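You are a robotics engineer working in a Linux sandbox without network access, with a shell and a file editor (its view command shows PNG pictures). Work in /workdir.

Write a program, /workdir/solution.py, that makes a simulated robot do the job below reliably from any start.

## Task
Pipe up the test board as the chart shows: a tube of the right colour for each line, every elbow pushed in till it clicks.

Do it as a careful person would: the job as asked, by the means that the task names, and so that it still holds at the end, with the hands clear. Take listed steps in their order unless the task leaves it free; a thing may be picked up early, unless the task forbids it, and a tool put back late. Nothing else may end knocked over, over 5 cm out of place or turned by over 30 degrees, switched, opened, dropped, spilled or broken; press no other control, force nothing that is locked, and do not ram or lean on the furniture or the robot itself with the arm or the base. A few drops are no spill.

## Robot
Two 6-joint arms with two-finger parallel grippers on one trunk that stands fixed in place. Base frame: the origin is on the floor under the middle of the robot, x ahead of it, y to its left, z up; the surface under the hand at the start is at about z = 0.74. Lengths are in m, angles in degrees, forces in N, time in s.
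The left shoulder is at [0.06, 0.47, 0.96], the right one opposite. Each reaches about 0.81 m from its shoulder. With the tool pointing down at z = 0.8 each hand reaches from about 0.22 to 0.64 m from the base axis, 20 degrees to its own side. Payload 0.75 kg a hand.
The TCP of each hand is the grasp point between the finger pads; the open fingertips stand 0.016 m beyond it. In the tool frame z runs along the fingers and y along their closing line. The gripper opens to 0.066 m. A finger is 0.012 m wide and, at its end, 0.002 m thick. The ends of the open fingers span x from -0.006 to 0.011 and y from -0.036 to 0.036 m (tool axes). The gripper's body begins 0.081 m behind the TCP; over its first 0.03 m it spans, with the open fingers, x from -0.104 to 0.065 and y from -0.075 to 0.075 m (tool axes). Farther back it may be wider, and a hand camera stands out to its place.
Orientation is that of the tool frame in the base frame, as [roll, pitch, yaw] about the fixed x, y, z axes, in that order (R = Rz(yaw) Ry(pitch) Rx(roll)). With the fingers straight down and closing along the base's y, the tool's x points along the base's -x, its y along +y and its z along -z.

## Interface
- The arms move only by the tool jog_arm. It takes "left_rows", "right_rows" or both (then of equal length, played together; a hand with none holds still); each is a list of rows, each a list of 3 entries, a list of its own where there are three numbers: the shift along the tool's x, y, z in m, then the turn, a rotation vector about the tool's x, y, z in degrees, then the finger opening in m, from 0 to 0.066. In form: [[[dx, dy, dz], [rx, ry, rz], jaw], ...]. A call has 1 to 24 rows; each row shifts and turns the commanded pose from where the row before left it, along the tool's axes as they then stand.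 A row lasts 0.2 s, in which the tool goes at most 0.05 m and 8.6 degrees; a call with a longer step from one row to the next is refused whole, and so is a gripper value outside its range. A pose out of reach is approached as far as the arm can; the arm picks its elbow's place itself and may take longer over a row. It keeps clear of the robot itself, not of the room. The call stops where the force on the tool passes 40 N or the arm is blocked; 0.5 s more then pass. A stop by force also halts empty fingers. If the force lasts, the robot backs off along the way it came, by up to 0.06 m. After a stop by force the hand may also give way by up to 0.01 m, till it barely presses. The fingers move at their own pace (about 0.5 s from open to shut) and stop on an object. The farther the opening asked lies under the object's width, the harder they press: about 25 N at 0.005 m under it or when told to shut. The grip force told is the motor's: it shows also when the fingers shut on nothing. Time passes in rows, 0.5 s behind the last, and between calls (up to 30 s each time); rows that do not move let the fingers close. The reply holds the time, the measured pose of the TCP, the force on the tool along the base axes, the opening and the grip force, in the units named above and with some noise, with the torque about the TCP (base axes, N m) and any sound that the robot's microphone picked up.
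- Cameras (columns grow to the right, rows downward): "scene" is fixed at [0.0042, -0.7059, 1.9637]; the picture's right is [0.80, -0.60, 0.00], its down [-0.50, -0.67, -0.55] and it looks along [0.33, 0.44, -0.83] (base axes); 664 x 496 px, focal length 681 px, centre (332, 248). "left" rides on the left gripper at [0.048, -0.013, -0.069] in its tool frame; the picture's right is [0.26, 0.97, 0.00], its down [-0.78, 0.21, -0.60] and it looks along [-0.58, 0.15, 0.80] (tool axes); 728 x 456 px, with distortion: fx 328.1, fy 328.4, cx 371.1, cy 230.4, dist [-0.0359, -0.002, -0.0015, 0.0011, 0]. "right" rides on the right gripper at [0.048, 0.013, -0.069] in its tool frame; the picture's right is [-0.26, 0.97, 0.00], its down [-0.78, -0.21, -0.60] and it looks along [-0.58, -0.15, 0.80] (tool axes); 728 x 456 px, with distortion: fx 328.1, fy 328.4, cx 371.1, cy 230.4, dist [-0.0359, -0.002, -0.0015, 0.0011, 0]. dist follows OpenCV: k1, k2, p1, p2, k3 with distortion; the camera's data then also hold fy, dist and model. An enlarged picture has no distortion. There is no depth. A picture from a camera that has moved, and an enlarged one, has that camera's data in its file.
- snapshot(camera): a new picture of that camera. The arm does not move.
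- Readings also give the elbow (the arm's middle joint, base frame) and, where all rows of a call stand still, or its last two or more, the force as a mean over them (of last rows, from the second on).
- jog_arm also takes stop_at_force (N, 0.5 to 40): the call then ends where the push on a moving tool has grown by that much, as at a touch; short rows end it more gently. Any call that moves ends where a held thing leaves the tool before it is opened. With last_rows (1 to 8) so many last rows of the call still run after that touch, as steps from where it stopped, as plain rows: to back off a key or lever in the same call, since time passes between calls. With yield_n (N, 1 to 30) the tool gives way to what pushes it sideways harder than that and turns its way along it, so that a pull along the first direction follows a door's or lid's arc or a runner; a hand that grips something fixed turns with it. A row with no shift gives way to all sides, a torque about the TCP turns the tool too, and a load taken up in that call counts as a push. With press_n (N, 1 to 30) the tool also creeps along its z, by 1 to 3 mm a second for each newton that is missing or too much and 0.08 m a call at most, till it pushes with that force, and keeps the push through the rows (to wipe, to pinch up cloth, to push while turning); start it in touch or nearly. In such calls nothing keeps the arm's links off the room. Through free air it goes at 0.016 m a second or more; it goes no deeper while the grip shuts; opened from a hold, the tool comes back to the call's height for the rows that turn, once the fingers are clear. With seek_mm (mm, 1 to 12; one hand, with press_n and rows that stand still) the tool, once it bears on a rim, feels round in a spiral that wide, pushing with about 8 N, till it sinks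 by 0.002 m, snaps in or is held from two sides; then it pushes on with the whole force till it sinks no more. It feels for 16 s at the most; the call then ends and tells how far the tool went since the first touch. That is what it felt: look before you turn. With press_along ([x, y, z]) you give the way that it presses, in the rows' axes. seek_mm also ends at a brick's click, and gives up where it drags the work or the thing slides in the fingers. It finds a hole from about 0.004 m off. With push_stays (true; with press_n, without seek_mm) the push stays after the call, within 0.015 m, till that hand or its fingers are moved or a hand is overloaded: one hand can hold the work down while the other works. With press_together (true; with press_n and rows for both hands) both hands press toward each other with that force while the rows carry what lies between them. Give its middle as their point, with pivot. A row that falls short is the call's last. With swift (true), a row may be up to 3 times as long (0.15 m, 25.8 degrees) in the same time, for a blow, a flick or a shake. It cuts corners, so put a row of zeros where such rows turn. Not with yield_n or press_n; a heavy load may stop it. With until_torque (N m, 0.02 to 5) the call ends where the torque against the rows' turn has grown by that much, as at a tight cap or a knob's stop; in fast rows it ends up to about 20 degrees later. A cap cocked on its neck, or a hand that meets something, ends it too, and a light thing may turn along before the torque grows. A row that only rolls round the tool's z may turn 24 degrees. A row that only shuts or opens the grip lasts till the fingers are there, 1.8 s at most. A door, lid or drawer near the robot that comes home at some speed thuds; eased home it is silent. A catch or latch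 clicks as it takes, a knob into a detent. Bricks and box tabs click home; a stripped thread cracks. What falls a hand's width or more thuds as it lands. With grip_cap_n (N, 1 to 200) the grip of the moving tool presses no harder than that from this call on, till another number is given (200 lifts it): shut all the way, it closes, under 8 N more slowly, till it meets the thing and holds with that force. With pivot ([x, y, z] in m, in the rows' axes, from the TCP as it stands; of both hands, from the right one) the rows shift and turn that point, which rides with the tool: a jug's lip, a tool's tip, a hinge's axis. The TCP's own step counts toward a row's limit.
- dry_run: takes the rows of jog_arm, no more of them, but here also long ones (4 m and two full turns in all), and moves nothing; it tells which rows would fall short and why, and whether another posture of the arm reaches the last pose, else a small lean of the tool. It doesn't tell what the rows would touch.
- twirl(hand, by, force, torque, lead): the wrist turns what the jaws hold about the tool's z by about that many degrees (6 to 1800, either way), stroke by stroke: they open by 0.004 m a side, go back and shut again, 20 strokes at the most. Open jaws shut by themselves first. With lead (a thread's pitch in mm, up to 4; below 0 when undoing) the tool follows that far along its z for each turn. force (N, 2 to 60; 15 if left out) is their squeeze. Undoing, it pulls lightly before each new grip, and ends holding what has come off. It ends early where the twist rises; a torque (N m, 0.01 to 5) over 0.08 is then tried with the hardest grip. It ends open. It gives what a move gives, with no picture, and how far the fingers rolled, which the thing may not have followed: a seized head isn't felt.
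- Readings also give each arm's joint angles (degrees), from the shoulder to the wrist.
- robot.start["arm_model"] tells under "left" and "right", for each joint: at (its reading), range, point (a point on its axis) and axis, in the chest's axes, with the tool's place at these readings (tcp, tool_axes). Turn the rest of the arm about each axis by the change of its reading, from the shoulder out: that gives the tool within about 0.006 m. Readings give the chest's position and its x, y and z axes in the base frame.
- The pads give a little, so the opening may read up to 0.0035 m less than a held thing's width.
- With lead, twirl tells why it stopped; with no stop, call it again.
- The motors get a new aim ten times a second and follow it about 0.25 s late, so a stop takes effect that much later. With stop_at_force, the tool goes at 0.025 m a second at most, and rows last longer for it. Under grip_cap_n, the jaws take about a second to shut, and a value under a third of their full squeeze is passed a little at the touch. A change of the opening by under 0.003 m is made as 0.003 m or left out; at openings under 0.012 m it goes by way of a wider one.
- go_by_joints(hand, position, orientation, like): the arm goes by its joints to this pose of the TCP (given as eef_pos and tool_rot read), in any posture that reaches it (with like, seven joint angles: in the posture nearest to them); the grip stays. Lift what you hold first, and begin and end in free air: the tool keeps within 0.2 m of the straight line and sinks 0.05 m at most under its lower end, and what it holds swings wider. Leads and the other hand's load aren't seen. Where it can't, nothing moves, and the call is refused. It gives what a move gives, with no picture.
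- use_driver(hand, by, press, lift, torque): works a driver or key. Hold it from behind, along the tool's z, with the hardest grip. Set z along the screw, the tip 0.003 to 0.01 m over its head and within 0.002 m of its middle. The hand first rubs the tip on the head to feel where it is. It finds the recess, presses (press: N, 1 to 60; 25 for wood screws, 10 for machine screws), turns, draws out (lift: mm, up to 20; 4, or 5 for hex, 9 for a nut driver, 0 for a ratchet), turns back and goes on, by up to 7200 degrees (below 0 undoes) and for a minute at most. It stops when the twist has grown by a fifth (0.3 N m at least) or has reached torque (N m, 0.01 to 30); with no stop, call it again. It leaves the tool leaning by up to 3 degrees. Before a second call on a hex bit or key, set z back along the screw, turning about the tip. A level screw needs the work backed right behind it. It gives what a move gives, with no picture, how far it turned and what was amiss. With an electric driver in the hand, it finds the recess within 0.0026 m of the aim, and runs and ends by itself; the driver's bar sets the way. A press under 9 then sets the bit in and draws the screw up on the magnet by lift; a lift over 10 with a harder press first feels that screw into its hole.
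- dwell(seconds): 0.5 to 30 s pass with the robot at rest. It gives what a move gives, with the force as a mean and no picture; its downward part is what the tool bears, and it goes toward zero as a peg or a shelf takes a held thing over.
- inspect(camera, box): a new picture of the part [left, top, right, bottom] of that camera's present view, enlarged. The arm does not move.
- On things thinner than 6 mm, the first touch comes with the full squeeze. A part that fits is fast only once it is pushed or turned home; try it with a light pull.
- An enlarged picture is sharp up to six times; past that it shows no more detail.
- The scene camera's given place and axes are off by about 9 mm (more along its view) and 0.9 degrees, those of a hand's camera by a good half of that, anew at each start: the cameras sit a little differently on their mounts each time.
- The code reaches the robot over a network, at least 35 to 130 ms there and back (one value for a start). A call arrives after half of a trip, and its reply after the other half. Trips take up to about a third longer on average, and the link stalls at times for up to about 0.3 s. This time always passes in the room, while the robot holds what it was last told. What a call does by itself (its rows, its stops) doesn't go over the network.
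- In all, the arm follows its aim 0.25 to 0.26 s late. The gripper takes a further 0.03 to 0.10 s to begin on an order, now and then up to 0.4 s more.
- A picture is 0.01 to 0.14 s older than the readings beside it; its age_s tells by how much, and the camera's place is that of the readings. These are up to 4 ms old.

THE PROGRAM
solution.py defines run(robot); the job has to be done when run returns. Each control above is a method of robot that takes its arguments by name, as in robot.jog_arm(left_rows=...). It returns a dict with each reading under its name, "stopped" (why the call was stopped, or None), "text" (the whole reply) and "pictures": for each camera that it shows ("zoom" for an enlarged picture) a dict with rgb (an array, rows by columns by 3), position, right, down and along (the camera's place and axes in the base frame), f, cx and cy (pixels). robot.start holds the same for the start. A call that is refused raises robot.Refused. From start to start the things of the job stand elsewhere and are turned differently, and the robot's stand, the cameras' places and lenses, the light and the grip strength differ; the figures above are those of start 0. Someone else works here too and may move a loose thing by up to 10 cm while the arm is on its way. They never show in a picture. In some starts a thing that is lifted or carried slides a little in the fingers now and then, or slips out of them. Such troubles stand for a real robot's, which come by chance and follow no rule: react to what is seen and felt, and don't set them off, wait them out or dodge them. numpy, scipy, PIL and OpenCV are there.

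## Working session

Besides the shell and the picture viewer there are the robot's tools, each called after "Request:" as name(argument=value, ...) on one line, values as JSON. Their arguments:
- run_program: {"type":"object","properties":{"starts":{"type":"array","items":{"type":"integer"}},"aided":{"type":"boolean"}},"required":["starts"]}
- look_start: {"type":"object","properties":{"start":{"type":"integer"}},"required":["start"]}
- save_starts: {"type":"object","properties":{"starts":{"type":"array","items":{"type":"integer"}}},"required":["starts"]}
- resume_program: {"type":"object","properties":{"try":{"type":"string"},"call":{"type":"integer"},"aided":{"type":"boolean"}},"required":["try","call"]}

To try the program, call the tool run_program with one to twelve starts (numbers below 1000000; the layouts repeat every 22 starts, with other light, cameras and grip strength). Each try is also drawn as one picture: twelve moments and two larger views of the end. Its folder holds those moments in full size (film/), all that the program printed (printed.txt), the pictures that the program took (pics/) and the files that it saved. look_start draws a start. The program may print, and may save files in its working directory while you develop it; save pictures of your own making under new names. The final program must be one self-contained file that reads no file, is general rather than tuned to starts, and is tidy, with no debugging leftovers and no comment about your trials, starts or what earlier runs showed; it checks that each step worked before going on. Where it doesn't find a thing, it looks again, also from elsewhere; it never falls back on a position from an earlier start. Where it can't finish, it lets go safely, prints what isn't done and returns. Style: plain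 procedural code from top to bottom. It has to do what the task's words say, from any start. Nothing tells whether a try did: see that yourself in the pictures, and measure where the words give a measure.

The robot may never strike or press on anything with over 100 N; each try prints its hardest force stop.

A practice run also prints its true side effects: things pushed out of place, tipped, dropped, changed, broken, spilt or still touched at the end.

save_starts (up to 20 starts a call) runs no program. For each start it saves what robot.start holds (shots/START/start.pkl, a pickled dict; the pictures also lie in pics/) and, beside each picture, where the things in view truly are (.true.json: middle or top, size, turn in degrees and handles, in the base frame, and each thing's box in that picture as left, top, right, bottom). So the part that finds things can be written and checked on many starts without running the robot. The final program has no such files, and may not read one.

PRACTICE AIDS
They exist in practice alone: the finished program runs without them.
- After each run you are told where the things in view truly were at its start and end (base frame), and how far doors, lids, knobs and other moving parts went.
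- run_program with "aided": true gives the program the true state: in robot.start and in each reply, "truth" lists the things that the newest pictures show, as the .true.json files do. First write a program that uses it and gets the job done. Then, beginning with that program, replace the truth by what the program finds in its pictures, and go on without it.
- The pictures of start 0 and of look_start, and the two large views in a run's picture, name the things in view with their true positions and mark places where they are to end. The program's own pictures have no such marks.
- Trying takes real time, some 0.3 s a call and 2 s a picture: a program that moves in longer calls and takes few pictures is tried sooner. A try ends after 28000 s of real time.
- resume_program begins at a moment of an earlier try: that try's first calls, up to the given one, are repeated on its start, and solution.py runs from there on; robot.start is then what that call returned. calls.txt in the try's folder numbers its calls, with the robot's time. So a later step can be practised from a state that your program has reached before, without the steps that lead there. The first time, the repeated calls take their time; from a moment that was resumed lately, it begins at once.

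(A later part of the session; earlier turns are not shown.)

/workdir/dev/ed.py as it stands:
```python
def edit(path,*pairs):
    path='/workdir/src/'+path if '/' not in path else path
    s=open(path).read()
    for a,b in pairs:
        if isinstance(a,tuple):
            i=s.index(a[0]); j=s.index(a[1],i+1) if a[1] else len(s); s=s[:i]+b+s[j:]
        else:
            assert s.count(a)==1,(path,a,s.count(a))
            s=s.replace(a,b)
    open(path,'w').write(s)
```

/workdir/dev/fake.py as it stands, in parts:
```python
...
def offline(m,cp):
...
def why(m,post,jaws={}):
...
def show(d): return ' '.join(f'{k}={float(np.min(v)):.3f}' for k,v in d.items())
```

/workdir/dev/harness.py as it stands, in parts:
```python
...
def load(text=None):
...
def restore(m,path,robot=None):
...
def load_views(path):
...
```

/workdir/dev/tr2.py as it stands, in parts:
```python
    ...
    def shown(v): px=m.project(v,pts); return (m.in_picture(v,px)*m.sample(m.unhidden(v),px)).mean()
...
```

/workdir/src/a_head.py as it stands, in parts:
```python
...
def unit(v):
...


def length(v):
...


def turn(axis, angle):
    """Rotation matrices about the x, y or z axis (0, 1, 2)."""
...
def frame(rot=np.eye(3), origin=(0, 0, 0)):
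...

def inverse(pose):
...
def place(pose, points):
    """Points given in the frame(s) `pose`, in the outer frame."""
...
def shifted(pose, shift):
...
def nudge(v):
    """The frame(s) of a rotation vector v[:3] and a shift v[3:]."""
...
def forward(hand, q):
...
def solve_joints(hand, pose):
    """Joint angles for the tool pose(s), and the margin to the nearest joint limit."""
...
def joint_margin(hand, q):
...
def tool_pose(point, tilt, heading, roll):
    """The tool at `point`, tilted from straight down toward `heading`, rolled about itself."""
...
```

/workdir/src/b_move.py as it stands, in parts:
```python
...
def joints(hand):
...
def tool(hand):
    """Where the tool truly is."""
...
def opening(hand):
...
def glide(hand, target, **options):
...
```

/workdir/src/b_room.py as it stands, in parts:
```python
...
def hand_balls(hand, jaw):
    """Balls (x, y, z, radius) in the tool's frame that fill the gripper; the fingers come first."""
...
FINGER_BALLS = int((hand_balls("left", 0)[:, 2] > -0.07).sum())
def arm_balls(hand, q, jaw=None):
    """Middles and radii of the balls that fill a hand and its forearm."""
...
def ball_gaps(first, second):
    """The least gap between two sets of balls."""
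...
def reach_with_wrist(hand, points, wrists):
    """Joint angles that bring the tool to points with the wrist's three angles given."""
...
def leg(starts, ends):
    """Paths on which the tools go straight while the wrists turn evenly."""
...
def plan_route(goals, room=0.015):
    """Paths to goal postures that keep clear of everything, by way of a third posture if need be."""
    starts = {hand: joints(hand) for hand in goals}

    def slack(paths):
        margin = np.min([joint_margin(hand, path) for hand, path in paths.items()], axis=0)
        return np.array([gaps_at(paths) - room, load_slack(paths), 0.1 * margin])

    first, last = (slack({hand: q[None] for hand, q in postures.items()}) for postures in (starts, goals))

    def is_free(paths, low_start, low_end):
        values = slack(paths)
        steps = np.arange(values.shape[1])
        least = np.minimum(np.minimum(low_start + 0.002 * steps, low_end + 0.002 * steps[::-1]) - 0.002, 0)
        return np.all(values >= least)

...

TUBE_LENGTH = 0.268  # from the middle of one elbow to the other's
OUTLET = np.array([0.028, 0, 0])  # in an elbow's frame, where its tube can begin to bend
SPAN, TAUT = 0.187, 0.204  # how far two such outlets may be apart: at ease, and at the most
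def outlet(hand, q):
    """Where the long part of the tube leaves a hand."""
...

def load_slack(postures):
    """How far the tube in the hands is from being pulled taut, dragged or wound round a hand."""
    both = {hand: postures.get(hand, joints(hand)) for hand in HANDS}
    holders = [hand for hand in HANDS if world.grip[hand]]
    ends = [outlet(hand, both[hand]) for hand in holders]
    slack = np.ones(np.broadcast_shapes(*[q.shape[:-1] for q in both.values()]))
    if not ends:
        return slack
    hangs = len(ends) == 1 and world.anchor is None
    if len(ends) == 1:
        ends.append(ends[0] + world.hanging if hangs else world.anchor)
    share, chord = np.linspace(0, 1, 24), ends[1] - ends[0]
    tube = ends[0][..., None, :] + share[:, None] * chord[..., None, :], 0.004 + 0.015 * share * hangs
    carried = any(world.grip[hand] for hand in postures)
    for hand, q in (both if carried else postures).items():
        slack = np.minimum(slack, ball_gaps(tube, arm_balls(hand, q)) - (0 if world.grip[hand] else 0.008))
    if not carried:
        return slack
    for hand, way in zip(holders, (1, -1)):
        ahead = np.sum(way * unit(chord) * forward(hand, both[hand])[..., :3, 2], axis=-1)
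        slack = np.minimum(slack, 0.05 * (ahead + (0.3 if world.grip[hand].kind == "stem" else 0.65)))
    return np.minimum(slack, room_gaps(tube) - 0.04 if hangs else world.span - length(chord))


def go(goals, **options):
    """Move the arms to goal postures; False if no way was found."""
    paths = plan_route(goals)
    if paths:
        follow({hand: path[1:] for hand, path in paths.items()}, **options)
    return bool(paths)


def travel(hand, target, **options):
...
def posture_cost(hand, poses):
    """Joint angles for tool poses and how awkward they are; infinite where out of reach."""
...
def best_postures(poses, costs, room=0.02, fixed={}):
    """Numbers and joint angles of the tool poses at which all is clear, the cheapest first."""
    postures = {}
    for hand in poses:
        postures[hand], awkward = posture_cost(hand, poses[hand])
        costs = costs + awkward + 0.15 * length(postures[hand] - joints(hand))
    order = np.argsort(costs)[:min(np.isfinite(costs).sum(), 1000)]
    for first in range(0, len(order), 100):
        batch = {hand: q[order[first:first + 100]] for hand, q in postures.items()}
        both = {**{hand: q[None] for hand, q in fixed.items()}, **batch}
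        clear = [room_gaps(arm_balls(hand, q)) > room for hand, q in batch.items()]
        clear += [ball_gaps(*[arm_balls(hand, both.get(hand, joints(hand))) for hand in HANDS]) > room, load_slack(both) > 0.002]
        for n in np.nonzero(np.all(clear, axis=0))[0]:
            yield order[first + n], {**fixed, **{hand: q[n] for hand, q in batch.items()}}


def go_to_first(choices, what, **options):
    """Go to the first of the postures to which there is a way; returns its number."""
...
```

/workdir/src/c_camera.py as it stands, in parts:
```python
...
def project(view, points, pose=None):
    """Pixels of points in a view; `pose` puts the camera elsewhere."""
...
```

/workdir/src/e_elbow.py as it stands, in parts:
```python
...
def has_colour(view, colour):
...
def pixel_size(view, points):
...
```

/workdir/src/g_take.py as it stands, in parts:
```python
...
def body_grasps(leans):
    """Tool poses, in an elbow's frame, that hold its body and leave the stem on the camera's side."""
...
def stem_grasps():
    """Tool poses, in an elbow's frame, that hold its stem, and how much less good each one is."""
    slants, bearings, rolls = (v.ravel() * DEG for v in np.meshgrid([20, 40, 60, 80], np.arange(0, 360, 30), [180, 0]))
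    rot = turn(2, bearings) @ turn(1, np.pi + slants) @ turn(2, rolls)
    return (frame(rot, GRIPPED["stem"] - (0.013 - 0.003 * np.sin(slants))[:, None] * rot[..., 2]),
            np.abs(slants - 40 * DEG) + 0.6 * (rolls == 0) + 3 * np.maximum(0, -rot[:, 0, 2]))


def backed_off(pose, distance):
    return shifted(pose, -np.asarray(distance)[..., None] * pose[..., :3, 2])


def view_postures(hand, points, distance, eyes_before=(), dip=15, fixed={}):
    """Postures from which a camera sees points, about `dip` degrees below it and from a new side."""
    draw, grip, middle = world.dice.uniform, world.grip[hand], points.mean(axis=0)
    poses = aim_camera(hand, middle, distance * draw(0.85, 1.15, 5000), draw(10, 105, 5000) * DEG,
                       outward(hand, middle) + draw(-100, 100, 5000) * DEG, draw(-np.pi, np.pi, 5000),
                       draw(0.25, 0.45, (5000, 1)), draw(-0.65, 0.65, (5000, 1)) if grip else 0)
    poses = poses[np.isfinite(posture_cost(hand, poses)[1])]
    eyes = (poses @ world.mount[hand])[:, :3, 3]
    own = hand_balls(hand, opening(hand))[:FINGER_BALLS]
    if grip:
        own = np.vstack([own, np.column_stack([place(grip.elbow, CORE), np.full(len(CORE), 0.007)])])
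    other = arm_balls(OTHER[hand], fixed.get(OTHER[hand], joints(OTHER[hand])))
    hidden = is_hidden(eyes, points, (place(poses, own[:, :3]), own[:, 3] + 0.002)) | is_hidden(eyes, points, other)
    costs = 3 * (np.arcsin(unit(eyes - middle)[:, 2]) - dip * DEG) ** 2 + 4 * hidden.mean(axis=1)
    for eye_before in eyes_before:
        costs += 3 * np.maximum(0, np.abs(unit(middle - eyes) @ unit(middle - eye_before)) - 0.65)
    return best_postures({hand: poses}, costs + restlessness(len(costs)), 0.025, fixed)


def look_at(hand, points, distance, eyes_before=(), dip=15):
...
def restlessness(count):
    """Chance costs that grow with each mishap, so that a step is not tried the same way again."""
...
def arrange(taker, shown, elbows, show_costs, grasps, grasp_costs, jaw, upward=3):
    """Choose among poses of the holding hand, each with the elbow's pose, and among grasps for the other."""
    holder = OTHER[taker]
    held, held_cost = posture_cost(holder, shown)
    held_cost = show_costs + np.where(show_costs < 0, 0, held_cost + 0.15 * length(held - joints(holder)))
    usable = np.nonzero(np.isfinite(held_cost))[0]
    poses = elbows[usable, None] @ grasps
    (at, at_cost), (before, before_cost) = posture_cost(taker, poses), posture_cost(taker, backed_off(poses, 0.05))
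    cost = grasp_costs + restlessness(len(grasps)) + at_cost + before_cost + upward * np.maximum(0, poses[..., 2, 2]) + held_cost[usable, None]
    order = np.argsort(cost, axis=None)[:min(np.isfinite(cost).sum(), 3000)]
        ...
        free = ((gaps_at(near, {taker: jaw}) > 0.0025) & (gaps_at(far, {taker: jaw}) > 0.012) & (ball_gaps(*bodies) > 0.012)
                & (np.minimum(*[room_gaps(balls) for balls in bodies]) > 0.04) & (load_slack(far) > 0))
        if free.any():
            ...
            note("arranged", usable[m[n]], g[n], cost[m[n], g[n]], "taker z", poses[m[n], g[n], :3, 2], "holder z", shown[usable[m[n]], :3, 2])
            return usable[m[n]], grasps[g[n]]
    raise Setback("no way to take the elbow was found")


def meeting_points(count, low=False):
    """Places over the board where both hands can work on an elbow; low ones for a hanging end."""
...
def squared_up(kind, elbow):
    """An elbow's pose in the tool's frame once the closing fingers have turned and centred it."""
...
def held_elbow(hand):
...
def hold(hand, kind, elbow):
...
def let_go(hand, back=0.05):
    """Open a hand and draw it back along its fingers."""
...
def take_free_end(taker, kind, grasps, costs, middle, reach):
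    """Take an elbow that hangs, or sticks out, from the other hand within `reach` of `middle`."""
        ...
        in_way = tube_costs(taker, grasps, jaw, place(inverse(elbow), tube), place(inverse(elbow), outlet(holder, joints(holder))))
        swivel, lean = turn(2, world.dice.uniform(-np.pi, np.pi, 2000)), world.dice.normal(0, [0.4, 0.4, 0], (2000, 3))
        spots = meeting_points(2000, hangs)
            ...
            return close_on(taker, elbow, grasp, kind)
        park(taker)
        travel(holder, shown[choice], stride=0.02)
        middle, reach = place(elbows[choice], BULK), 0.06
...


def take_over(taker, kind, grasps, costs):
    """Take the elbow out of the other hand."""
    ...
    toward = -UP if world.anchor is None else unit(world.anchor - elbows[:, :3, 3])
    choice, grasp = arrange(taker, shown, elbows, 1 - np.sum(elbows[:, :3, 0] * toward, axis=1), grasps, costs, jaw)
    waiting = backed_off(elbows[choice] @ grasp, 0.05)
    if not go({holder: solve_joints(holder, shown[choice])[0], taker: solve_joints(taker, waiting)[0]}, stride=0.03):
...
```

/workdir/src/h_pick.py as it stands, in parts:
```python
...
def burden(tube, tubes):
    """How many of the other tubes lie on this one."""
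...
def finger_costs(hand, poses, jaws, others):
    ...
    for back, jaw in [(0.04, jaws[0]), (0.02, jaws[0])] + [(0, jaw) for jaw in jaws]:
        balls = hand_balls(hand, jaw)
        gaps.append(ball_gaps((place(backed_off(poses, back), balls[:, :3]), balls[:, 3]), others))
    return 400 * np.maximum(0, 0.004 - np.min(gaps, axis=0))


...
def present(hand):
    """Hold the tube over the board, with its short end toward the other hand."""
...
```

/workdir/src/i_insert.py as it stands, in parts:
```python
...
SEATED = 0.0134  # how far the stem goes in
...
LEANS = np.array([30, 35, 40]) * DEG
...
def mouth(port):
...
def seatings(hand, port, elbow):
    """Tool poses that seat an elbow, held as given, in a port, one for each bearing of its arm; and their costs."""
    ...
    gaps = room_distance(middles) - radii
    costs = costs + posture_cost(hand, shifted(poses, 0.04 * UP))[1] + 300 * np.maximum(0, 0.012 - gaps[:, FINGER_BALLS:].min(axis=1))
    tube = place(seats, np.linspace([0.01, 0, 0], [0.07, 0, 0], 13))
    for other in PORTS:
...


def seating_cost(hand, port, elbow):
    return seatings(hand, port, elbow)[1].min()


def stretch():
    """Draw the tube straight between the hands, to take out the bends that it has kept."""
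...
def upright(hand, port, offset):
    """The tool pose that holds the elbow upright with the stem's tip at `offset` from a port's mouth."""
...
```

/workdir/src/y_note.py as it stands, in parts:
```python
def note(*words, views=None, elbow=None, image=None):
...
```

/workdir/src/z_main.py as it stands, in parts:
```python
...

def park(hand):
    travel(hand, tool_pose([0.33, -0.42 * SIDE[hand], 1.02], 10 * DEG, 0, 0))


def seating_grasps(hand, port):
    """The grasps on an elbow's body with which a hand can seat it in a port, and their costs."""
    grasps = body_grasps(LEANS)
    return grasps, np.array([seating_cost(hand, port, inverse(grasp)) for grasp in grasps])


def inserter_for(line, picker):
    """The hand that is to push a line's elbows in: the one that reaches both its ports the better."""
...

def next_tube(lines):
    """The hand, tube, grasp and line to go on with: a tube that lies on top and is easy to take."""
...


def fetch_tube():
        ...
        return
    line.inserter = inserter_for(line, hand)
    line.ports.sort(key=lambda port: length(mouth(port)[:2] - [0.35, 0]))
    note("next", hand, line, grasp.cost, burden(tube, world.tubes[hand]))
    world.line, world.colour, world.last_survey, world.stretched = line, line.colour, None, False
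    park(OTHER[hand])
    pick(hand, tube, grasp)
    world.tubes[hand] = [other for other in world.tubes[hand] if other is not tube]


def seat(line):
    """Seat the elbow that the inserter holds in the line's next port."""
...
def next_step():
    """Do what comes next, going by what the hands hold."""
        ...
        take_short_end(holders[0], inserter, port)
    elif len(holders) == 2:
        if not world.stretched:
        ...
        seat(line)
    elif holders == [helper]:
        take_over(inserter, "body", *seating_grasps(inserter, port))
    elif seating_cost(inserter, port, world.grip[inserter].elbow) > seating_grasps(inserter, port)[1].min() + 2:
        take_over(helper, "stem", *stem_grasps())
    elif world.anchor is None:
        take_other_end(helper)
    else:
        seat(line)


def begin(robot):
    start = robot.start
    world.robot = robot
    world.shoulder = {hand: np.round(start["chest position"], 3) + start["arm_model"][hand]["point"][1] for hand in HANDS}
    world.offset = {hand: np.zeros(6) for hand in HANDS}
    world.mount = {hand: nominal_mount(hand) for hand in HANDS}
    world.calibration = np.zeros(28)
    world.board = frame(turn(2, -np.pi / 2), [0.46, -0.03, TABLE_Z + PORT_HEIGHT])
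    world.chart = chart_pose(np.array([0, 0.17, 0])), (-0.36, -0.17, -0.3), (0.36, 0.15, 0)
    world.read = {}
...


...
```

```bash
cd /workdir && cat > dev/kin.py <<'E'
"""kin.py N [seed]: the whole job offline with ideal seeing; counts the setbacks."""
from fake import *
import collections,traceback
from scipy.spatial.transform import Rotation
m=load(); D=m.DEG; w=m.world
def setup(cp,layout,seed):
    offline(m,cp); w.robot.quiet=True; rng=np.random.default_rng(seed); w.dice=np.random.default_rng(seed)
    S=types.SimpleNamespace(free=None,views=0,moves=0,rows=0)
    follow0=m.follow
    def follow(paths,**o):
        S.moves+=1; S.rows+=max(len(p) for p in paths.values()); follow0(paths)
    m.follow=follow
    m.note=lambda *a,**k:None; m.checkpoint=lambda:None
    def free_elbow(holder):
        g=w.grip[holder]; T=m.tool(holder)
        if S.free is None or S.free[0] is not g.outlet and S.free[0] is not None and S.free[3]!=(holder,g.kind):
            R=m.turn(0,rng.uniform(0,6.28))
            if g.kind=='tube':
                x=m.unit(g.outlet-g.stub); rot=Rotation.align_vectors([m.unit(x+rng.normal(0,0.3,3))],[[1,0,0]])[0].as_matrix()@R
                S.free=(g.outlet,m.frame(rot,g.stub+rng.normal(0,0.005,3)),None,(holder,g.kind))
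            else:
                rot=Rotation.align_vectors([m.unit(m.UP+rng.normal(0,0.6,3))],[[1,0,0]])[0].as_matrix()@R
                S.free=(g.outlet,m.frame(rot,rng.normal([0,0,-0.19],[0.025,0.025,0.02])),T,(holder,g.kind))
        if g.kind=='tube': return T@S.free[1]
        rel=T[:3,:3]@S.free[2][:3,:3].T; yaw=np.arctan2(rel[1,0]-rel[0,1],rel[0,0]+rel[1,1])
        return m.shifted(m.frame(m.turn(2,yaw))@S.free[1],m.outlet(holder,m.joints(holder)))
    def find_hanging(hand,colour,middle,reach):
        E=free_elbow(m.OTHER[hand]); spot=m.place(E,m.BULK); eyes=[]
        for count in range(3):
            aims,distance=(middle+0.6*reach*m.AROUND,0.27) if count<2 else (spot+0.02*m.AROUND,0.18)
            m.look_at(hand,aims,distance,eyes[-2:]); eyes.append(m.eye(hand)); S.views+=2
        src=m.outlet(m.OTHER[hand],m.joints(m.OTHER[hand])); a=m.place(E,[0.03,0,0]); t=np.linspace(0,1,12)[:,None]
        return E,np.vstack([m.place(E,np.linspace([0.022,0,0],[0.03,0,0],3)),a+t*min(0.06,m.length(src-a))*m.unit(src-a)+0.01*np.sin(t*3)*E[:3,0]])
    m.find_hanging=find_hanging
    m.close_up=lambda *a:None; m.snapshot=lambda *a:None
    m.refit=lambda views,expected:(expected@m.nudge(rng.normal(0,[0.03]*3+[0.0005]*3)),0.9)
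    def set_jaw(h,x):
        w.jaw[h]=x; w.reply[h+'_opening']=x if x>0 else S.width
    m.set_jaw=set_jaw
    close0=m.close_on
    def close_on(taker,elbow,grasp,kind,*a):
        S.width=m.WIDTH[kind]-0.0015; close0(taker,elbow,grasp,kind,*a)
        g=w.grip[taker]; m.hold(taker,kind,m.squared_up(kind,g.elbow@m.nudge(rng.normal(0,[0.08]*3+[0.001]*3))))
    m.close_on=close_on
    pick0=m.pick
    def pick(*a): S.width=0.002; S.free=None; pick0(*a)
    m.pick=pick; m.tube_offset=lambda *a:0; m.come_down=lambda h,p:m.glide(h,p)
    def survey(hand,*a): m.park(m.OTHER[hand]); w.last_survey=hand
    m.survey=survey; w.tubes.update(pickle.load(open(f'tmp/tubes{layout}.pkl','rb')))
    def feel(hand,port,spot,stray): m.glide(hand,m.upright(hand,port,spot+0.002*m.UP)); return True
    def push(hand,port): m.glide(hand,m.upright(hand,port,-m.SEATED*m.UP)); S.seats.append((port,hand[0],round(m.joint_margin(hand,m.joints(hand))/D))); return True
    S.seats=[]; m.feel_for_bore=feel; m.push_home=push; m.aligned_on=lambda v,p:None
    return S
def one(layout,seed,count,hook=None):
    global m,w
    m=load(); w=m.world
    cp=sorted(glob.glob(f'runs/034_start{layout}/cp*.pkl'))[0]; S=setup(cp,layout,seed); log=[]; t0=time.time(); steps=0
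    while w.lines and w.mishaps<7:
        state=''.join(g.kind[0] if g else '-' for g in w.grip.values())+'a'*(w.anchor is not None); steps+=1
        try: m.next_step(); w.mishaps=0
        except m.Setback as e:
            tb=[f.name for f in traceback.extract_tb(e.__traceback__) if 'src' in f.filename]
            key=state+' '+'>'.join(tb[1:])+' '+str(e)[:22]; count[key]+=1; log.append(key); w.mishaps+=1
            if hook: hook(m,key,e)
            if hasattr(m,'recover'): m.recover()
    print(layout,'filled',len(w.filled),'setbacks',len(log),'steps',steps,'views',S.views,'moves',S.moves,'rows',S.rows,'t',round(time.time()-t0),'tight',[s for s in S.seats if s[2]<10])
    return S
if __name__=='__main__':
    count=collections.Counter(); seed=int(sys.argv[2]) if len(sys.argv)>2 else 0
    for layout in [0,1,2,3,4,5,6,7,8,13][:int(sys.argv[1])]: one(layout,seed+layout,count)
    for k,v in count.most_common(): print(v,k)
E
T=560 dev/py dev/kin.py 10
```

```text
0 filled 14 setbacks 0 steps 51 views 96 moves 295 rows 4473 t 19 tight []
1 filled 14 setbacks 0 steps 51 views 114 moves 314 rows 4870 t 22 tight []
2 filled 14 setbacks 1 steps 52 views 96 moves 299 rows 4539 t 40 tight []
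3 filled 14 setbacks 0 steps 57 views 114 moves 344 rows 5231 t 32 tight []
4 filled 10 setbacks 7 steps 48 views 114 moves 264 rows 4219 t 25 tight []
5 filled 14 setbacks 0 steps 52 views 102 moves 305 rows 4580 t 25 tight [('G', 'l', 8)]
6 filled 14 setbacks 0 steps 52 views 108 moves 310 rows 4747 t 27 tight []
7 filled 13 setbacks 8 steps 64 views 108 moves 321 rows 5020 t 38 tight []
8 filled 2 setbacks 7 steps 16 views 54 moves 82 rows 1414 t 10 tight []
13 filled 0 setbacks 7 steps 10 views 12 moves 38 rows 961 t 16 tight []
14 t- take_short_end>take_free_end>arrange no way to take the elb
7 -ba seat>insert>over_port>go_to_first no way was found to po
7 -b take_over>travel the right arm finds no
1 bs seat>insert>over_port>go_to_first no way was found to po
1 -b take_over>arrange no way to take the elb
```

```bash
cd /workdir && cat > dev/diag.py <<'E'
from fake import *
def locs(e):
    tb=e.__traceback__; L={}
    while tb: L[tb.tb_frame.f_code.co_name]=tb.tb_frame.f_locals; tb=tb.tb_next
    return L
def hook(m,key,e):
    L=locs(e); w=m.world; print('--',key,w.line.ports,w.line.inserter)
    if 'arrange' in L:
        l=L['arrange']; print('   finite',np.isfinite(l['cost']).sum(),'best',l['cost'].min().round(2),'usable',len(l['usable']))
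        if len(l['order']):
            mm,g=np.unravel_index(l['order'][:600],l['cost'].shape)
            for name,q in(('near',l['at']),('far',l['before'])):
                d=why(m,{l['holder']:l['held'][l['usable'][mm]],l['taker']:q[mm,g]},{l['taker']:l['jaw']})
                print('  ',name,' '.join(f'{k}={np.percentile(v,50):.3f}/{np.max(v):.3f}' for k,v in d.items() if 'jm' not in k))
    elif 'travel' in L:
        l=L['travel']; print('   ',[k for k in L],'margin',round(l['margin']/m.DEG)); print('   start',show(why(m,{}))); print('   goal',show(why(m,{l['hand']:l['q']})),l['target'][:3,3])
        print('   q',(m.joints(l['hand'])/m.DEG).round(0),(l['q']/m.DEG).round(0))
    elif 'over_port' in L:
        l=L['over_port']; c=l['costs']; ok=np.nonzero(np.isfinite(c))[0]; print('   finite',len(ok),'best',c.min(),l['port'],'start',show(why(m,{})))
        if len(ok):
            d=why(m,{l['hand']:m.solve_joints(l['hand'],m.shifted(l['poses'][ok],(m.SEATED+0.04)*m.UP))[0]})
            for k in d:
                if k[:4] in('span','cone','tube') and np.ndim(d[k]): print('    ',k,d[k][::3].round(3))
            print('     bearings',ok[::3]*5,'cost',c[ok][::3].round(1))
    else: print('   start',show(why(m,{})))
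E
cat > tmp/t.py <<'E'
import kin,collections,diag
seen=set()
def hook(m,key,e):
    if (key,layout) not in seen: seen.add((key,layout)); diag.hook(m,key,e)
for layout in (2,4,7,8,13): kin.one(layout,layout,collections.Counter(),hook)
E
T=560 dev/py tmp/t.py
```

```text
-- bs seat>insert>over_port>go_to_first no way was found to po ['IN', '1'] left
   finite 30 best 0.2108622003447515 IN start arms=0.170 rooml=0.122 jml=0.730 roomr=0.022 jmr=0.339 tubel=0.016 tuber=0.032 conel=0.673 coner=0.235 span=0.201
     tubel [0.016 0.016 0.016 0.016 0.016 0.016 0.016 0.016 0.016 0.016]
     tuber [0.015 0.016 0.017 0.011 0.01  0.01  0.01  0.01  0.013 0.014]
     conel [-0.389 -0.483 -0.584 -0.622 -0.521 -0.423 -0.337 -0.271 -0.252 -0.31 ]
     coner [-0.574 -0.561 -0.554 -0.746 -0.746 -0.739 -0.726 -0.707 -0.619 -0.594]
     span [0.207 0.212 0.216 0.218 0.213 0.209 0.205 0.202 0.201 0.203]
     bearings [  0  15  30 220 235 250 265 280 330 345] cost [0.3 0.3 0.6 0.6 0.3 0.5 1.  1.3 0.6 0.2]
2 filled 14 setbacks 1 steps 52 views 96 moves 299 rows 4539 t 38 tight []
-- t- take_short_end>take_free_end>arrange no way to take the elb ['2', 'P'] right
   finite 1667 best -1.35 usable 424
   near arms=-0.002/0.005 rooml=0.149/0.182 roomr=0.133/0.181 tubel=0.009/0.009 tuber=0.050/0.051 conel=0.751/0.998 span=0.077/0.158
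   far arms=0.013/0.028 rooml=0.149/0.182 roomr=0.115/0.184 tubel=0.009/0.009 tuber=0.088/0.101 conel=0.751/0.998 span=0.077/0.158
4 filled 10 setbacks 7 steps 48 views 114 moves 264 rows 4219 t 24 tight []
-- -b take_over>arrange no way to take the elb ['A', 'UP'] right
   finite 40854 best 0.56 usable 1836
   near arms=-0.016/0.001 rooml=0.120/0.181 roomr=0.144/0.185 tubel=0.025/0.033 tuber=0.013/0.013 coner=0.715/0.982 span=0.057/0.132
   far arms=-0.001/0.024 rooml=0.104/0.186 roomr=0.144/0.185 tubel=0.074/0.082 tuber=0.013/0.013 coner=0.715/0.982 span=0.057/0.132
-- -ba seat>insert>over_port>go_to_first no way was found to po ['IN', '1'] right
   finite 8 best 0.7939864017025599 1 start arms=0.041 rooml=0.039 jml=0.440 roomr=0.152 jmr=0.511 tubel=0.054 tuber=0.014 coner=0.571 span=0.122
     tubel [0.133 0.132 0.131]
     tuber [ 0.    -0.003 -0.001]
     coner [-0.336 -0.31  -0.255]
     span [0.176 0.174 0.172]
     bearings [30 45 60] cost [1.  0.8 1. ]
7 filled 13 setbacks 8 steps 64 views 108 moves 321 rows 5020 t 34 tight []
-- t- take_short_end>take_free_end>arrange no way to take the elb ['OUT', 'X'] right
   finite 1350 best 2.11 usable 456
   near arms=0.000/0.001 rooml=0.155/0.186 roomr=0.147/0.187 tubel=0.000/0.008 tuber=0.014/0.034 conel=0.510/0.951 span=0.117/0.197
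   far arms=0.035/0.051 rooml=0.155/0.186 roomr=0.138/0.193 tubel=0.000/0.008 tuber=0.033/0.080 conel=0.510/0.951 span=0.117/0.197
8 filled 2 setbacks 7 steps 16 views 54 moves 82 rows 1414 t 8 tight []
-- -b take_over>travel the right arm finds no ['A', 'UP'] right
    ['one', 'next_step', 'take_over', 'travel'] margin 27
   start arms=0.379 rooml=0.103 jml=0.146 roomr=0.173 jmr=0.574 tubel=0.396 tuber=-0.007 coner=0.701 span=0.091
   goal arms=0.307 rooml=0.103 jml=0.146 roomr=0.152 jmr=0.474 tubel=0.337 tuber=0.001 coner=-0.349 span=0.067 [0.4668 0.0486 1.1108]
   q [ 37.  25.  58.  44.  86. -34.] [ 42.  36.  78. 139.  57.   7.]
13 filled 0 setbacks 7 steps 10 views 12 moves 38 rows 961 t 14 tight []
```

```bash
cd /workdir && cat > tmp/t.py <<'E'
import kin,collections,diag
from fake import *
for cp in ('0/cp1287','4/cp0552','8/cp0535','3/cp0323','2/cp0740','7/cp0837'):
    kin.m=m=load(); kin.w=w=m.world; S=kin.setup(f'runs/034_start{cp}.pkl',0,0); print('==',cp,show(why(m,{})),'hanging',w.hanging)
    for h,g in w.grip.items():
        if g and g.kind!='tube': print('   grip',h,g.kind,'stem',g.elbow[:3,2].round(2),'arm',g.elbow[:3,0].round(2),'at',g.elbow[:3,3].round(3),'q',(m.joints(h)/m.DEG).round(0))
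    try: m.next_step(); print('ok')
    except m.Setback as e: diag.hook(m,str(e),e)
E
T=560 dev/py tmp/t.py
```

```text
== 0/cp1287 arms=0.276 rooml=0.103 jml=0.145 roomr=0.124 jmr=0.441 tubel=0.275 tuber=-0.001 coner=-0.306 span=0.145 hanging [-0.0361 -0.0314 -0.1804]
   grip right body stem [0.58 0.   0.82] arm [-0.82  0.    0.58] at [ 0.    -0.     0.007] q [  69.   18.  101. -139.   41.  148.]
ok
== 4/cp0552 arms=0.412 rooml=0.102 jml=0.137 roomr=0.150 jmr=0.602 tubel=0.431 tuber=0.000 coner=0.748 span=0.081 hanging [-0.   -0.   -0.24]
   grip right body stem [ 0.92  0.02 -0.39] arm [-0.39 -0.07 -0.92] at [0.003 0.001 0.007] q [ 45.   9.  83.   8.  48. -19.]
-- the right arm finds no free way ['OUT', 'X'] right
    ['<module>', 'next_step', 'take_over', 'travel'] margin 26
   start arms=0.410 rooml=0.103 jml=0.140 roomr=0.150 jmr=0.602 tubel=0.429 tuber=-0.001 coner=0.748 span=0.081
   goal arms=0.274 rooml=0.103 jml=0.140 roomr=0.126 jmr=0.445 tubel=0.353 tuber=0.002 coner=-0.495 span=0.043 [ 0.4164 -0.0044  1.0887]
   q [ 45.   9.  83.   8.  48. -19.] [  68.   41.   81. -127.   88.  -49.]
== 8/cp0535 arms=0.267 rooml=0.100 jml=0.138 roomr=0.126 jmr=0.257 tubel=0.278 tuber=-0.012 coner=-0.686 span=0.150 hanging [ 0.001   0.0116 -0.1657]
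   grip right body stem [0.5  0.   0.87] arm [-0.87  0.    0.5 ] at [-0.     0.     0.007] q [  54.   46.   83.  150.   96. -154.]
-- the right arm finds no free way ['OUT', 'X'] right
    ['<module>', 'next_step', 'take_other_end', 'take_free_end', 'travel'] margin 21
   start arms=0.264 rooml=0.103 jml=0.144 roomr=0.126 jmr=0.257 tubel=0.275 tuber=-0.011 coner=-0.683 span=0.142
   goal arms=0.392 rooml=0.103 jml=0.144 roomr=0.140 jmr=0.368 tubel=0.392 tuber=0.002 coner=-0.442 span=0.131 [ 0.4506 -0.0473  1.0675]
   q [  54.   46.   83.  150.   96. -154.] [ 31.  45.  78. 123.  95. -67.]
== 3/cp0323 arms=0.058 rooml=0.175 jml=0.448 roomr=0.144 jmr=0.413 tubel=0.071 tuber=-0.002 coner=0.209 span=0.070 hanging [-0.   -0.   -0.24]
   grip right body stem [ 0.97 -0.04  0.25] arm [ 0.26  0.08 -0.96] at [-0.     0.001  0.004] q [  72.   42.   51.  -78.   66. -112.]
-- the right arm finds no free way ['A', 'UP'] right
    ['<module>', 'next_step', 'take_over', 'travel'] margin 15
   start arms=0.200 rooml=0.103 jml=0.142 roomr=0.144 jmr=0.413 tubel=0.277 tuber=-0.005 coner=0.209 span=0.069
   goal arms=0.318 rooml=0.103 jml=0.142 roomr=0.135 jmr=0.270 tubel=0.345 tuber=0.001 coner=-0.596 span=0.059 [0.4543 0.0325 1.1073]
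   q [  72.   42.   51.  -78.   66. -112.] [  39.   50.   63.  135.   83. -115.]
== 2/cp0740 arms=0.061 rooml=0.162 jml=0.615 roomr=0.119 jmr=0.569 tubel=0.090 tuber=0.028 coner=0.461 span=0.164 hanging [ 0.014  -0.0367 -0.1809]
   grip right stem stem [-0.98  0.15 -0.14] arm [-0.13  0.02  0.99] at [ 0.029 -0.002  0.013] q [ 67.  29.  92. -74.  48.  39.]
-- no way to take the elbow was found ['2', 'P'] left
   finite 964 best 0.9 usable 1099
   near arms=-0.002/0.006 rooml=0.100/0.187 roomr=0.099/0.178 tubel=0.020/0.021 tuber=0.028/0.028 coner=0.585/0.995 span=0.150/0.231
   far arms=0.040/0.047 rooml=0.122/0.192 roomr=0.099/0.178 tubel=0.058/0.059 tuber=0.028/0.028 coner=0.585/0.995 span=0.150/0.231
== 7/cp0837 arms=0.258 rooml=0.136 jml=0.313 roomr=0.102 jmr=0.140 tubel=-0.005 tuber=0.258 conel=-0.266 span=0.100 hanging [-0.   -0.   -0.24]
   grip left stem stem [-0.74 -0.   -0.67] arm [-0.  1.  0.] at [0.026 0.    0.024] q [ 42.  48.  58. 116.  65. 125.]
ok
```

```bash
cd /workdir && cat > tmp/t.py <<'E'
from fake import *
m=load(); w=offline(m,'runs/034_start2/cp0740.pkl'); D=m.DEG
G,c=m.stem_grasps()
def hb(h,T,jaw):
    b=m.hand_balls(h,jaw); return m.place(T,b[:,:3]),b[:,3]
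for lean in (35,):
    B=m.body_grasps(np.array([lean*D]))[0]
    g=np.min([m.ball_gaps(hb('right',G,0.0045),hb('left',m.backed_off(B,k),0.031)) for k in (0,)],axis=0)
    sl,be,ro=(v.ravel() for v in np.meshgrid([20,40,60,80],np.arange(0,360,30),[180,0]))
    for r in (180,0):
        for s in (20,40,60,80):
            k=(ro==r)&(sl==s); print(r,s,(g[k]*1000).round(0).astype(int),'zx',G[k,0,2].round(1))
E
dev/py tmp/t.py
```

```text
180 20 [17 16 16 17 16 16 18 16 16 17 16 16] zx [-0.3 -0.3 -0.2 -0.   0.2  0.3  0.3  0.3  0.2  0.  -0.2 -0.3]
180 40 [16 16 16 17 16 16 16 16 16 17 16 16] zx [-0.6 -0.6 -0.3 -0.   0.3  0.6  0.6  0.6  0.3  0.  -0.3 -0.6]
180 60 [15 14 13 14 13 14 15 14 13 14 13 14] zx [-0.9 -0.7 -0.4 -0.   0.4  0.7  0.9  0.7  0.4  0.  -0.4 -0.7]
180 80 [14 11  8 10  8 11  0 11  8 10  8 11] zx [-1.  -0.9 -0.5 -0.   0.5  0.9  1.   0.9  0.5  0.  -0.5 -0.9]
0 20 [17 16 16 17 16 16 18 16 16 17 16 16] zx [-0.3 -0.3 -0.2 -0.   0.2  0.3  0.3  0.3  0.2  0.  -0.2 -0.3]
0 40 [16 16 16 17 16 16 16 16 16 17 16 16] zx [-0.6 -0.6 -0.3 -0.   0.3  0.6  0.6  0.6  0.3  0.  -0.3 -0.6]
0 60 [15 14 13 14 13 14 15 14 13 14 13 14] zx [-0.9 -0.7 -0.4 -0.   0.4  0.7  0.9  0.7  0.4  0.  -0.4 -0.7]
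0 80 [14 11  8 10  8 11  1 11  8 10  8 11] zx [-1.  -0.9 -0.5 -0.   0.5  0.9  1.   0.9  0.5  0.  -0.5 -0.9]
```

```bash
cd /workdir && cat > tmp/e.py <<'E'
from ed import edit
edit('b_room.py',
(('''    def is_free(paths, low_start''','''TUBE_LENGTH ='''),'''    def shortfall(paths, low_start, low_end):
        values = slack(paths)
        steps = np.arange(values.shape[1])
        least = np.minimum(np.minimum(low_start + 0.002 * steps, low_end + 0.002 * steps[::-1]) - 0.002, 0)
        gaps, load, limits = (least - values).max(axis=1)
        return load if max(gaps, limits) <= 0 else np.inf

    direct = leg(starts, goals)
    strain = shortfall(direct, first, last)
    best, least_strain = (direct, strain) if strain < 0.02 else (None, 0.02)
    for attempt in range(250):
        if least_strain <= 0.00008 * attempt:
            break
        stray, share = min(0.2 + attempt / 60, 1.5), world.dice.choice([0, 1, world.dice.uniform(), world.dice.uniform()])
        together = world.dice.normal([0, 0, 0.05], 0.07, 3)
        via = {}
        for hand, path in direct.items():
            q = path[int(share * (len(path) - 1))]
            via[hand] = reach_with_wrist(hand, forward(hand, q)[:3, 3] + stray * (together + world.dice.normal(0, 0.04, 3)),
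                                         q[3:] + stray * world.dice.normal(0, 0.6, 3))
        if shortfall({hand: q[None] for hand, q in via.items()}, 0.002, 0.002) < least_strain:
            there, on = leg(starts, via), leg(via, goals)
            strain = shortfall(there, first, 0)
            if strain < least_strain and (strain := max(strain, shortfall(on, 0, last))) < least_strain:
                best, least_strain = {hand: np.vstack([there[hand], on[hand][1:]]) for hand in goals}, strain
    return best


'''),
('''    """Paths to goal postures that keep clear of everything, by way of a third posture if need be."""''',
'''    """Paths to goal postures that keep clear of everything and spare the tube, by way of a third posture if need be."""'''),
('else world.span - length(chord))','else 2 * (world.span - length(chord)))'),
('load_slack(both) > 0.002]','load_slack(both) > 0.002 - lenience()]'),
('''def go(goals''','''def lenience():
    """How much less slack will do, after mishaps."""
    return 0.005 * min(world.mishaps, 3)


def go(goals'''))
edit('g_take.py',
('np.meshgrid([20, 40, 60, 80]','np.meshgrid([20, 40, 60, 75]'),
('np.abs(slants - 40 * DEG) + 0.6','np.abs(slants - 40 * DEG) + (slants > 70 * DEG) + 0.6'),
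(('def backed_off(','def view_postures('),'''def backed_off(pose, distance):
    return shifted(pose, -np.asarray(distance)[..., None] * pose[..., :3, 2])


def hand_at(hand, poses, jaw):
    balls = hand_balls(hand, jaw)
    return place(poses, balls[:, :3]), balls[:, 3]


def clash_costs(taker, poses, jaw):
    """How close the hand, at these poses and on its way in, comes to the other hand as it is now."""
    other = hand_at(OTHER[taker], tool(OTHER[taker]), opening(OTHER[taker]))
    near, far = (ball_gaps(hand_at(taker, backed_off(poses, back), jaw), other) for back in (0, 0.05))
    bodies = ball_gaps(*[[part[..., FINGER_BALLS:, :], radii[FINGER_BALLS:]] for part, radii in (hand_at(taker, poses, jaw), other)])
    return np.where((near > 0.0025) & (np.minimum(far, bodies) > 0.012), 150 * np.maximum(0, 0.008 - near), np.inf)


'''),
('''(load_slack(far) > 0))''','''(load_slack(far) > -lenience()))'''),
('''    balls = hand_balls(hand, jaw)
    gaps = np.min([ball_gaps((place(backed_off(grasps, back), balls[:, :3]), balls[:, 3]), tube)
                   for back in (0, 0.015, 0.03, 0.05)], axis=0)
''','''    gaps = np.min([ball_gaps(hand_at(hand, backed_off(grasps, back), jaw), tube) for back in (0, 0.015, 0.03, 0.05)], axis=0)
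'''),
('''        swivel, lean = turn''','''        in_way += clash_costs(taker, elbow @ grasps, jaw)
        swivel, lean = turn'''),
('''    choice, grasp = arrange(taker, shown, elbows, 1 - np.sum(elbows[:, :3, 0] * toward, axis=1), grasps, costs, jaw)
''','''    costs = costs + clash_costs(taker, held_elbow(holder) @ grasps, jaw)
    choice, grasp = arrange(taker, shown, elbows, 1 - np.sum(elbows[:, :3, 0] * toward, axis=1), grasps, costs, jaw)
'''),
('''    usable = np.nonzero(np.isfinite(held_cost))[0]
''','''    usable = np.nonzero(np.isfinite(held_cost))[0]
    usable = usable[(load_slack({holder: held[usable]}, False) > -lenience()) | (show_costs[usable] < 0)]
'''),
('''            return usable[m[n]], grasps[g[n]]''','''            return usable[m[n]], grasps[g[n]]'''),
('''(load_slack(far) > -lenience()))''','''(load_slack(far, [taker]) > -lenience()))'''),
('load_slack({holder: held[usable]}, False)','load_slack({holder: held[usable]}, [holder])'),
)
edit('b_room.py',
('''def load_slack(postures):
    """How far the tube in the hands is from being pulled taut, dragged or wound round a hand."""
''','''def load_slack(postures, hands=None):
    """How far the tube in the hands is from being pulled taut, dragged or wound round one of `hands`."""
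'''),
('''    carried = any(world.grip[hand] for hand in postures)
    for hand, q in (both if carried else postures).items():
        slack = np.minimum(slack, ball_gaps(tube, arm_balls(hand, q)) - (0 if world.grip[hand] else 0.008))
''','''    carried = any(world.grip[hand] for hand in hands or postures)
    for hand in hands or (HANDS if carried else postures):
        slack = np.minimum(slack, ball_gaps(tube, arm_balls(hand, both[hand])) - (0 if world.grip[hand] else 0.008))
'''))
edit('h_pick.py',
('''        balls = hand_balls(hand, jaw)
        gaps.append(ball_gaps((place(backed_off(poses, back), balls[:, :3]), balls[:, 3]), others))
''','''        gaps.append(ball_gaps(hand_at(hand, backed_off(poses, back), jaw), others))
'''))
edit('i_insert.py',
('''    costs = costs + posture_cost(hand, shifted(poses, 0.04 * UP))[1] + 300 * np.maximum(0, 0.012 - gaps[:, FINGER_BALLS:].min(axis=1))
''','''    costs = 3 * (costs + posture_cost(hand, shifted(poses, 0.05 * UP))[1]) + 300 * np.maximum(0, 0.012 - gaps[:, FINGER_BALLS:].min(axis=1))
    for other in set(world.line.ports) - {port}:
        source = mouth(other) + (STEM_TIP[2] - SEATED) * UP
        chord = source - place(seats, OUTLET)
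        if other in world.filled:
            costs += 100 * np.maximum(0, length(chord + 0.05 * UP) - SPAN + 0.01)
        costs += 4 * np.maximum(0, -np.sum(unit(chord) * seats[:, :3, 0], axis=1) - 0.3)
'''),
('''def seating_cost(hand, port, elbow):
    return seatings(hand, port, elbow)[1].min()
''','''def seating_cost(hand, port, elbow):
    """How hard it is to seat an elbow, held as given, going by the better of the bearings."""
    return np.minimum(np.sort(seatings(hand, port, elbow)[1])[:8], 10).mean()
'''))
edit('z_main.py',
(('def seating_grasps(','def next_tube('),'''def body_options(hand, port):
    """Grasps on an elbow's body and their costs; those with which the hand can seat it in a port are the cheapest."""
    grasps = body_grasps(np.append(LEANS, np.array([-25, 20, 55, 70, 90, 110]) * DEG))
    costs = np.array([seating_cost(hand, port, inverse(grasp)) for grasp in grasps[:len(LEANS)]])
    return grasps, np.append(np.minimum(costs - costs.min(), 2), [2.5] * (len(grasps) - len(LEANS)))


def reach_cost(hand, port):
    return min(seating_cost(hand, port, inverse(grasp)) for grasp in body_grasps(LEANS))


def can_seat(hand, port):
    """Whether a hand holds the elbow so that it can well be seated in a port."""
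    grip = world.grip[hand]
    return grip.kind == "body" and seating_cost(hand, port, grip.elbow) < reach_cost(hand, port) + 2


def take_short_end(picker, inserter, port):
    taker, middle = OTHER[picker], present(picker)
    if taker == inserter and world.mishaps < 3:
        take_free_end(taker, "body", *body_options(inserter, port), middle, 0.06)
    else:
        take_free_end(taker, "stem", *stem_grasps(), middle, 0.06)
    let_go(picker)
    world.hanging = -0.22 * UP


def take_other_end(taker):
    """Let the tube hang straight down from the other hand, and take its lower elbow by the stem."""
    holder, grip = OTHER[taker], world.grip[OTHER[taker]]
    poses = frame(Rotation.random(4000, random_state=world.dice).as_matrix())
    poses = shifted(poses, meeting_points(4000) - place(poses, grip.outlet))
    costs = 2 * (poses @ grip.elbow)[:, 2, 0] + 2 * np.maximum(0, poses[:, 2, 2] + 0.3) + restlessness(4000)
    world.hanging = world.hanging * UP
    make_room(taker)
    go_to_first(best_postures({holder: poses}, costs), "let the tube hang", stride=0.025)
    take_free_end(taker, "stem", *stem_grasps(), outlet(holder, joints(holder)) - 0.19 * UP, 0.085)


'''),
('''def park(hand):
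    travel(hand, tool_pose([0.33, -0.42 * SIDE[hand], 1.02], 10 * DEG, 0, 0))
''','''def park(hand):
    travel(hand, tool_pose([0.33, -0.42 * SIDE[hand], 1.02], 10 * DEG, 0, 0))


def make_room(hand):
    """Draw a hand back to its own side, turning it as little as may be."""
    if -SIDE[hand] * tool(hand)[1, 3] < 0.25:
        spots = world.dice.uniform([0.25, 0.25, 0.95], [0.45, 0.4, 1.15], (300, 3)) * [1, -SIDE[hand], 1]
        poses = forward(hand, reach_with_wrist(hand, spots, joints(hand)[3:] * world.dice.uniform(0.6, 1, (300, 3))))
        go_to_first(best_postures({hand: poses}, np.zeros(300)), "make room")
'''),
('''    line.inserter = inserter_for(line, hand)
    line.ports.sort(key=lambda port: length(mouth(port)[:2] - [0.35, 0]))
    note("next", hand, line, grasp.cost, burden(tube, world.tubes[hand]))
    world.line, world.colour, world.last_survey, world.stretched = line, line.colour, None, False
''','''    world.line, world.colour, world.last_survey, world.stretched = line, line.colour, None, False
    line.inserter = min(HANDS, key=lambda side: sum(reach_cost(side, port) for port in line.ports))
    line.ports.sort(key=lambda port: length(mouth(port)[:2] - [0.35, 0]))
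    note("next", hand, line, grasp.cost, burden(tube, world.tubes[hand]))
'''),
(('''    elif len(holders) == 2:''','def begin('),'''    elif holders == [helper]:
        take_over(inserter, "body", *body_options(inserter, port))
    elif len(holders) == 2:
        if not world.stretched:
            world.stretched = True
            stretch()
        if can_seat(inserter, port) and world.mishaps % 4 < 3:
            seat(line)
        else:
            let_go(inserter)
    elif can_seat(inserter, port):
        seat(line) if world.anchor is not None else take_other_end(helper)
    elif world.grip[inserter].kind == "body" and (world.anchor is not None or world.mishaps < 2):
        take_over(helper, "stem", *stem_grasps())
    else:
        take_other_end(helper)


'''))
edit('g_take.py',('''        park(taker)
        travel(holder, shown[choice], stride=0.02)''','''        make_room(taker)
        travel(holder, shown[choice], stride=0.02)'''),
('''        park(taker)
        travel(holder, shown[choice], stride=0.03)''','''        make_room(taker)
        travel(holder, shown[choice], stride=0.03)'''))
E
dev/py tmp/e.py; cat > tmp/t.py <<'E'
import kin,collections,diag,sys
seen=set(); count=collections.Counter()
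def hook(m,key,e):
    if (key) not in seen: seen.add((key)); diag.hook(m,key,e)
for layout in eval(sys.argv[1]): kin.one(layout,layout+int(sys.argv[2]),count,hook)
for k,v in count.most_common(): print(v,k)
E
cp tmp/t.py dev/kins.py; (T=560 dev/py dev/kins.py 0,1,2,3,4 0 > tmp/o1.txt &  T=560 dev/py dev/kins.py 5,6,7,8,13 0 > tmp/o2.txt; wait); cat tmp/o1.txt tmp/o2.txt | cut -c1-220
```

```text
0 filled 14 setbacks 0 steps 54 views 120 moves 338 rows 5538 t 25 tight [('1', 'l', 8)]
1 filled 14 setbacks 0 steps 54 views 114 moves 345 rows 5129 t 24 tight []
2 filled 14 setbacks 0 steps 56 views 90 moves 321 rows 4719 t 23 tight []
3 filled 14 setbacks 0 steps 55 views 102 moves 338 rows 4863 t 18 tight []
-- t- take_short_end>take_free_end>arrange no way to take the elb ['2', 'P'] right
   finite 0 best inf usable 450
4 filled 14 setbacks 3 steps 60 views 132 moves 360 rows 5536 t 24 tight [('B', 'r', 9)]
3 t- take_short_end>take_free_end>arrange no way to take the elb
-- -b take_other_end>take_free_end>travel the left arm finds no  ['A', 'UP'] right
    ['one', 'next_step', 'take_other_end', 'take_free_end', 'travel'] margin 11
   start arms=0.146 rooml=0.129 jml=0.256 roomr=0.111 jmr=0.595 tubel=0.028 tuber=0.016 coner=0.390 span=0.148
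   goal arms=0.052 rooml=0.065 jml=0.200 roomr=0.111 jmr=0.595 tubel=0.048 tuber=0.016 coner=0.390 span=0.148 [ 0.2652 -0.0622  0.9523]
   q [ 34.  51.  59.  75.  93. 133.] [ 88.  54.  51. -72.  94. -10.]
-- -t take_short_end>take_free_end>arrange no way to take the elb ['B', 'DOWN'] right
   finite 0 best inf usable 487
5 filled 8 setbacks 8 steps 40 views 108 moves 230 rows 3587 t 20 tight []
-- b- take_other_end>take_free_end>travel the right arm finds no ['IN', '1'] left
    ['one', 'next_step', 'take_other_end', 'take_free_end', 'travel'] margin 24
   start arms=0.031 rooml=0.103 jml=0.653 roomr=0.040 jmr=0.221 tubel=0.016 tuber=0.088 conel=0.348 span=0.145
   goal arms=0.175 rooml=0.103 jml=0.653 roomr=0.059 jmr=0.425 tubel=0.016 tuber=0.044 conel=0.348 span=0.145 [ 0.3108 -0.0723  0.936 ]
   q [ 93.  47.  61. -69.  99. 159.] [ 40.  32. 128. 133.  85. 139.]
6 filled 14 setbacks 1 steps 55 views 120 moves 344 rows 5152 t 21 tight [('G', 'r', 7)]
7 filled 14 setbacks 0 steps 61 views 90 moves 342 rows 4721 t 27 tight [('G', 'r', 8)]
8 filled 14 setbacks 0 steps 55 views 102 moves 338 rows 4858 t 18 tight []
13 filled 14 setbacks 0 steps 55 views 114 moves 344 rows 5025 t 22 tight []
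7 -t take_short_end>take_free_end>arrange no way to take the elb
1 -b take_other_end>take_free_end>travel the left arm finds no 
1 b- take_other_end>take_free_end>travel the right arm finds no
```

```bash
cd /workdir && cat > tmp/t.py <<'E'
from fake import *
m=load(); D=m.DEG
for L in (0,5,6,7,13):
    w=offline(m,sorted(glob.glob(f'runs/034_start{L}/cp*.pkl'))[0]); out=[]
    for line in w.lines:
        w.line=line
        out.append(' '.join(f"{p}:{m.reach_cost('left',p):.1f}/{m.reach_cost('right',p):.1f}" for p in line.ports))
    print(L,w.board[:2,3].round(2),round(np.arctan2(w.board[1,0],w.board[0,0])/D+90),' | '.join(out))
E
dev/py tmp/t.py; python3 - <<'E'
import pickle,glob
s=pickle.load(open(glob.glob('/workdir/shots/0/start.pkl')[0],'rb')); print(s['arm_model']['left']['range'])
E
```

```text
0 [ 0.5  -0.09] -1 UP:10.0/0.5 A:2.7/0.8 | C:10.0/0.5 AUX:1.6/0.4 | X:2.3/2.7 OUT:1.1/0.6 | DOWN:10.0/0.1 B:10.0/1.4 | 2:0.5/2.2 P:10.0/0.8 | 3:0.5/0.6 G:10.0/1.8 | IN:0.7/0.5 1:2.0/4.4
5 [ 0.46 -0.04] 0 UP:10.0/0.4 A:0.8/1.1 | C:10.0/0.4 AUX:0.5/0.5 | X:1.6/2.7 OUT:0.7/0.6 | DOWN:3.0/0.1 B:1.2/1.8 | 2:0.6/2.7 P:3.6/0.5 | 3:0.4/0.7 G:3.1/1.7 | IN:0.6/0.4 1:0.9/5.6
6 [ 0.45 -0.03] 0 UP:10.0/0.4 A:0.7/1.1 | C:10.0/0.4 AUX:0.6/0.5 | X:1.8/2.7 OUT:0.7/0.6 | DOWN:2.7/0.1 B:1.1/1.7 | 2:0.6/2.7 P:3.5/0.5 | 3:0.4/0.6 G:2.9/1.7 | IN:0.6/0.4 1:0.9/4.9
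7 [ 0.5  -0.09] -1 UP:10.0/0.5 A:2.4/0.9 | C:10.0/0.5 AUX:1.5/0.4 | X:2.3/2.8 OUT:1.0/0.6 | DOWN:10.0/0.1 B:10.0/1.5 | 2:0.5/2.2 P:10.0/0.7 | 3:0.5/0.6 G:10.0/1.9 | IN:0.7/0.5 1:1.9/4.5
13 [ 0.46 -0.08] 0 UP:10.0/0.3 A:1.5/0.5 | C:10.0/0.3 AUX:1.0/0.3 | X:1.9/2.1 OUT:0.8/0.5 | DOWN:10.0/0.1 B:2.4/1.0 | 2:0.7/1.7 P:10.0/0.6 | 3:0.7/0.5 G:4.1/1.0 | IN:0.7/0.3 1:1.3/3.3
[[-175.0, 175.0], [-104.0, 70.0], [0.0, 0.0], [2.0, 178.0], [-175.0, 175.0], [-105.0, 126.0], [-175.0, 175.0]]
```

```bash
cd /workdir && cat > tmp/t.py <<'E'
from harness import *
import cv2
m=load(); restore(m,'runs/034_start7/cp0724.pkl')
rows=[]
for f in ('034_start7/v0724','034_start7/v0807','034_start0/v0812','034_start6/v0931'):
    vs,E,col=load_views(f'runs/{f}_LOST.pkl'); row=[]
    for v in vs[:6]:
        c=m.project(v,E[:3,3]); s=0.075/m.pixel_size(v,E[:3,3]); g=np.linspace(-s,s,250); px=np.float32(np.stack(np.meshgrid(g,g),-1)+c)
        im=cv2.remap(v.rgb,px,None,cv2.INTER_LINEAR)[...,::-1].copy(); k=cv2.remap(np.uint8(m.has_colour(v,col)),px,None,cv2.INTER_NEAREST)
        cv2.drawContours(im,cv2.findContours(k,cv2.RETR_LIST,cv2.CHAIN_APPROX_NONE)[0],-1,(255,0,255),1); row.append(im)
    rows.append(np.hstack(row))
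cv2.imwrite('tmp/a.png',np.vstack(rows))
E
dev/py tmp/t.py
```

```text
(no output)
```

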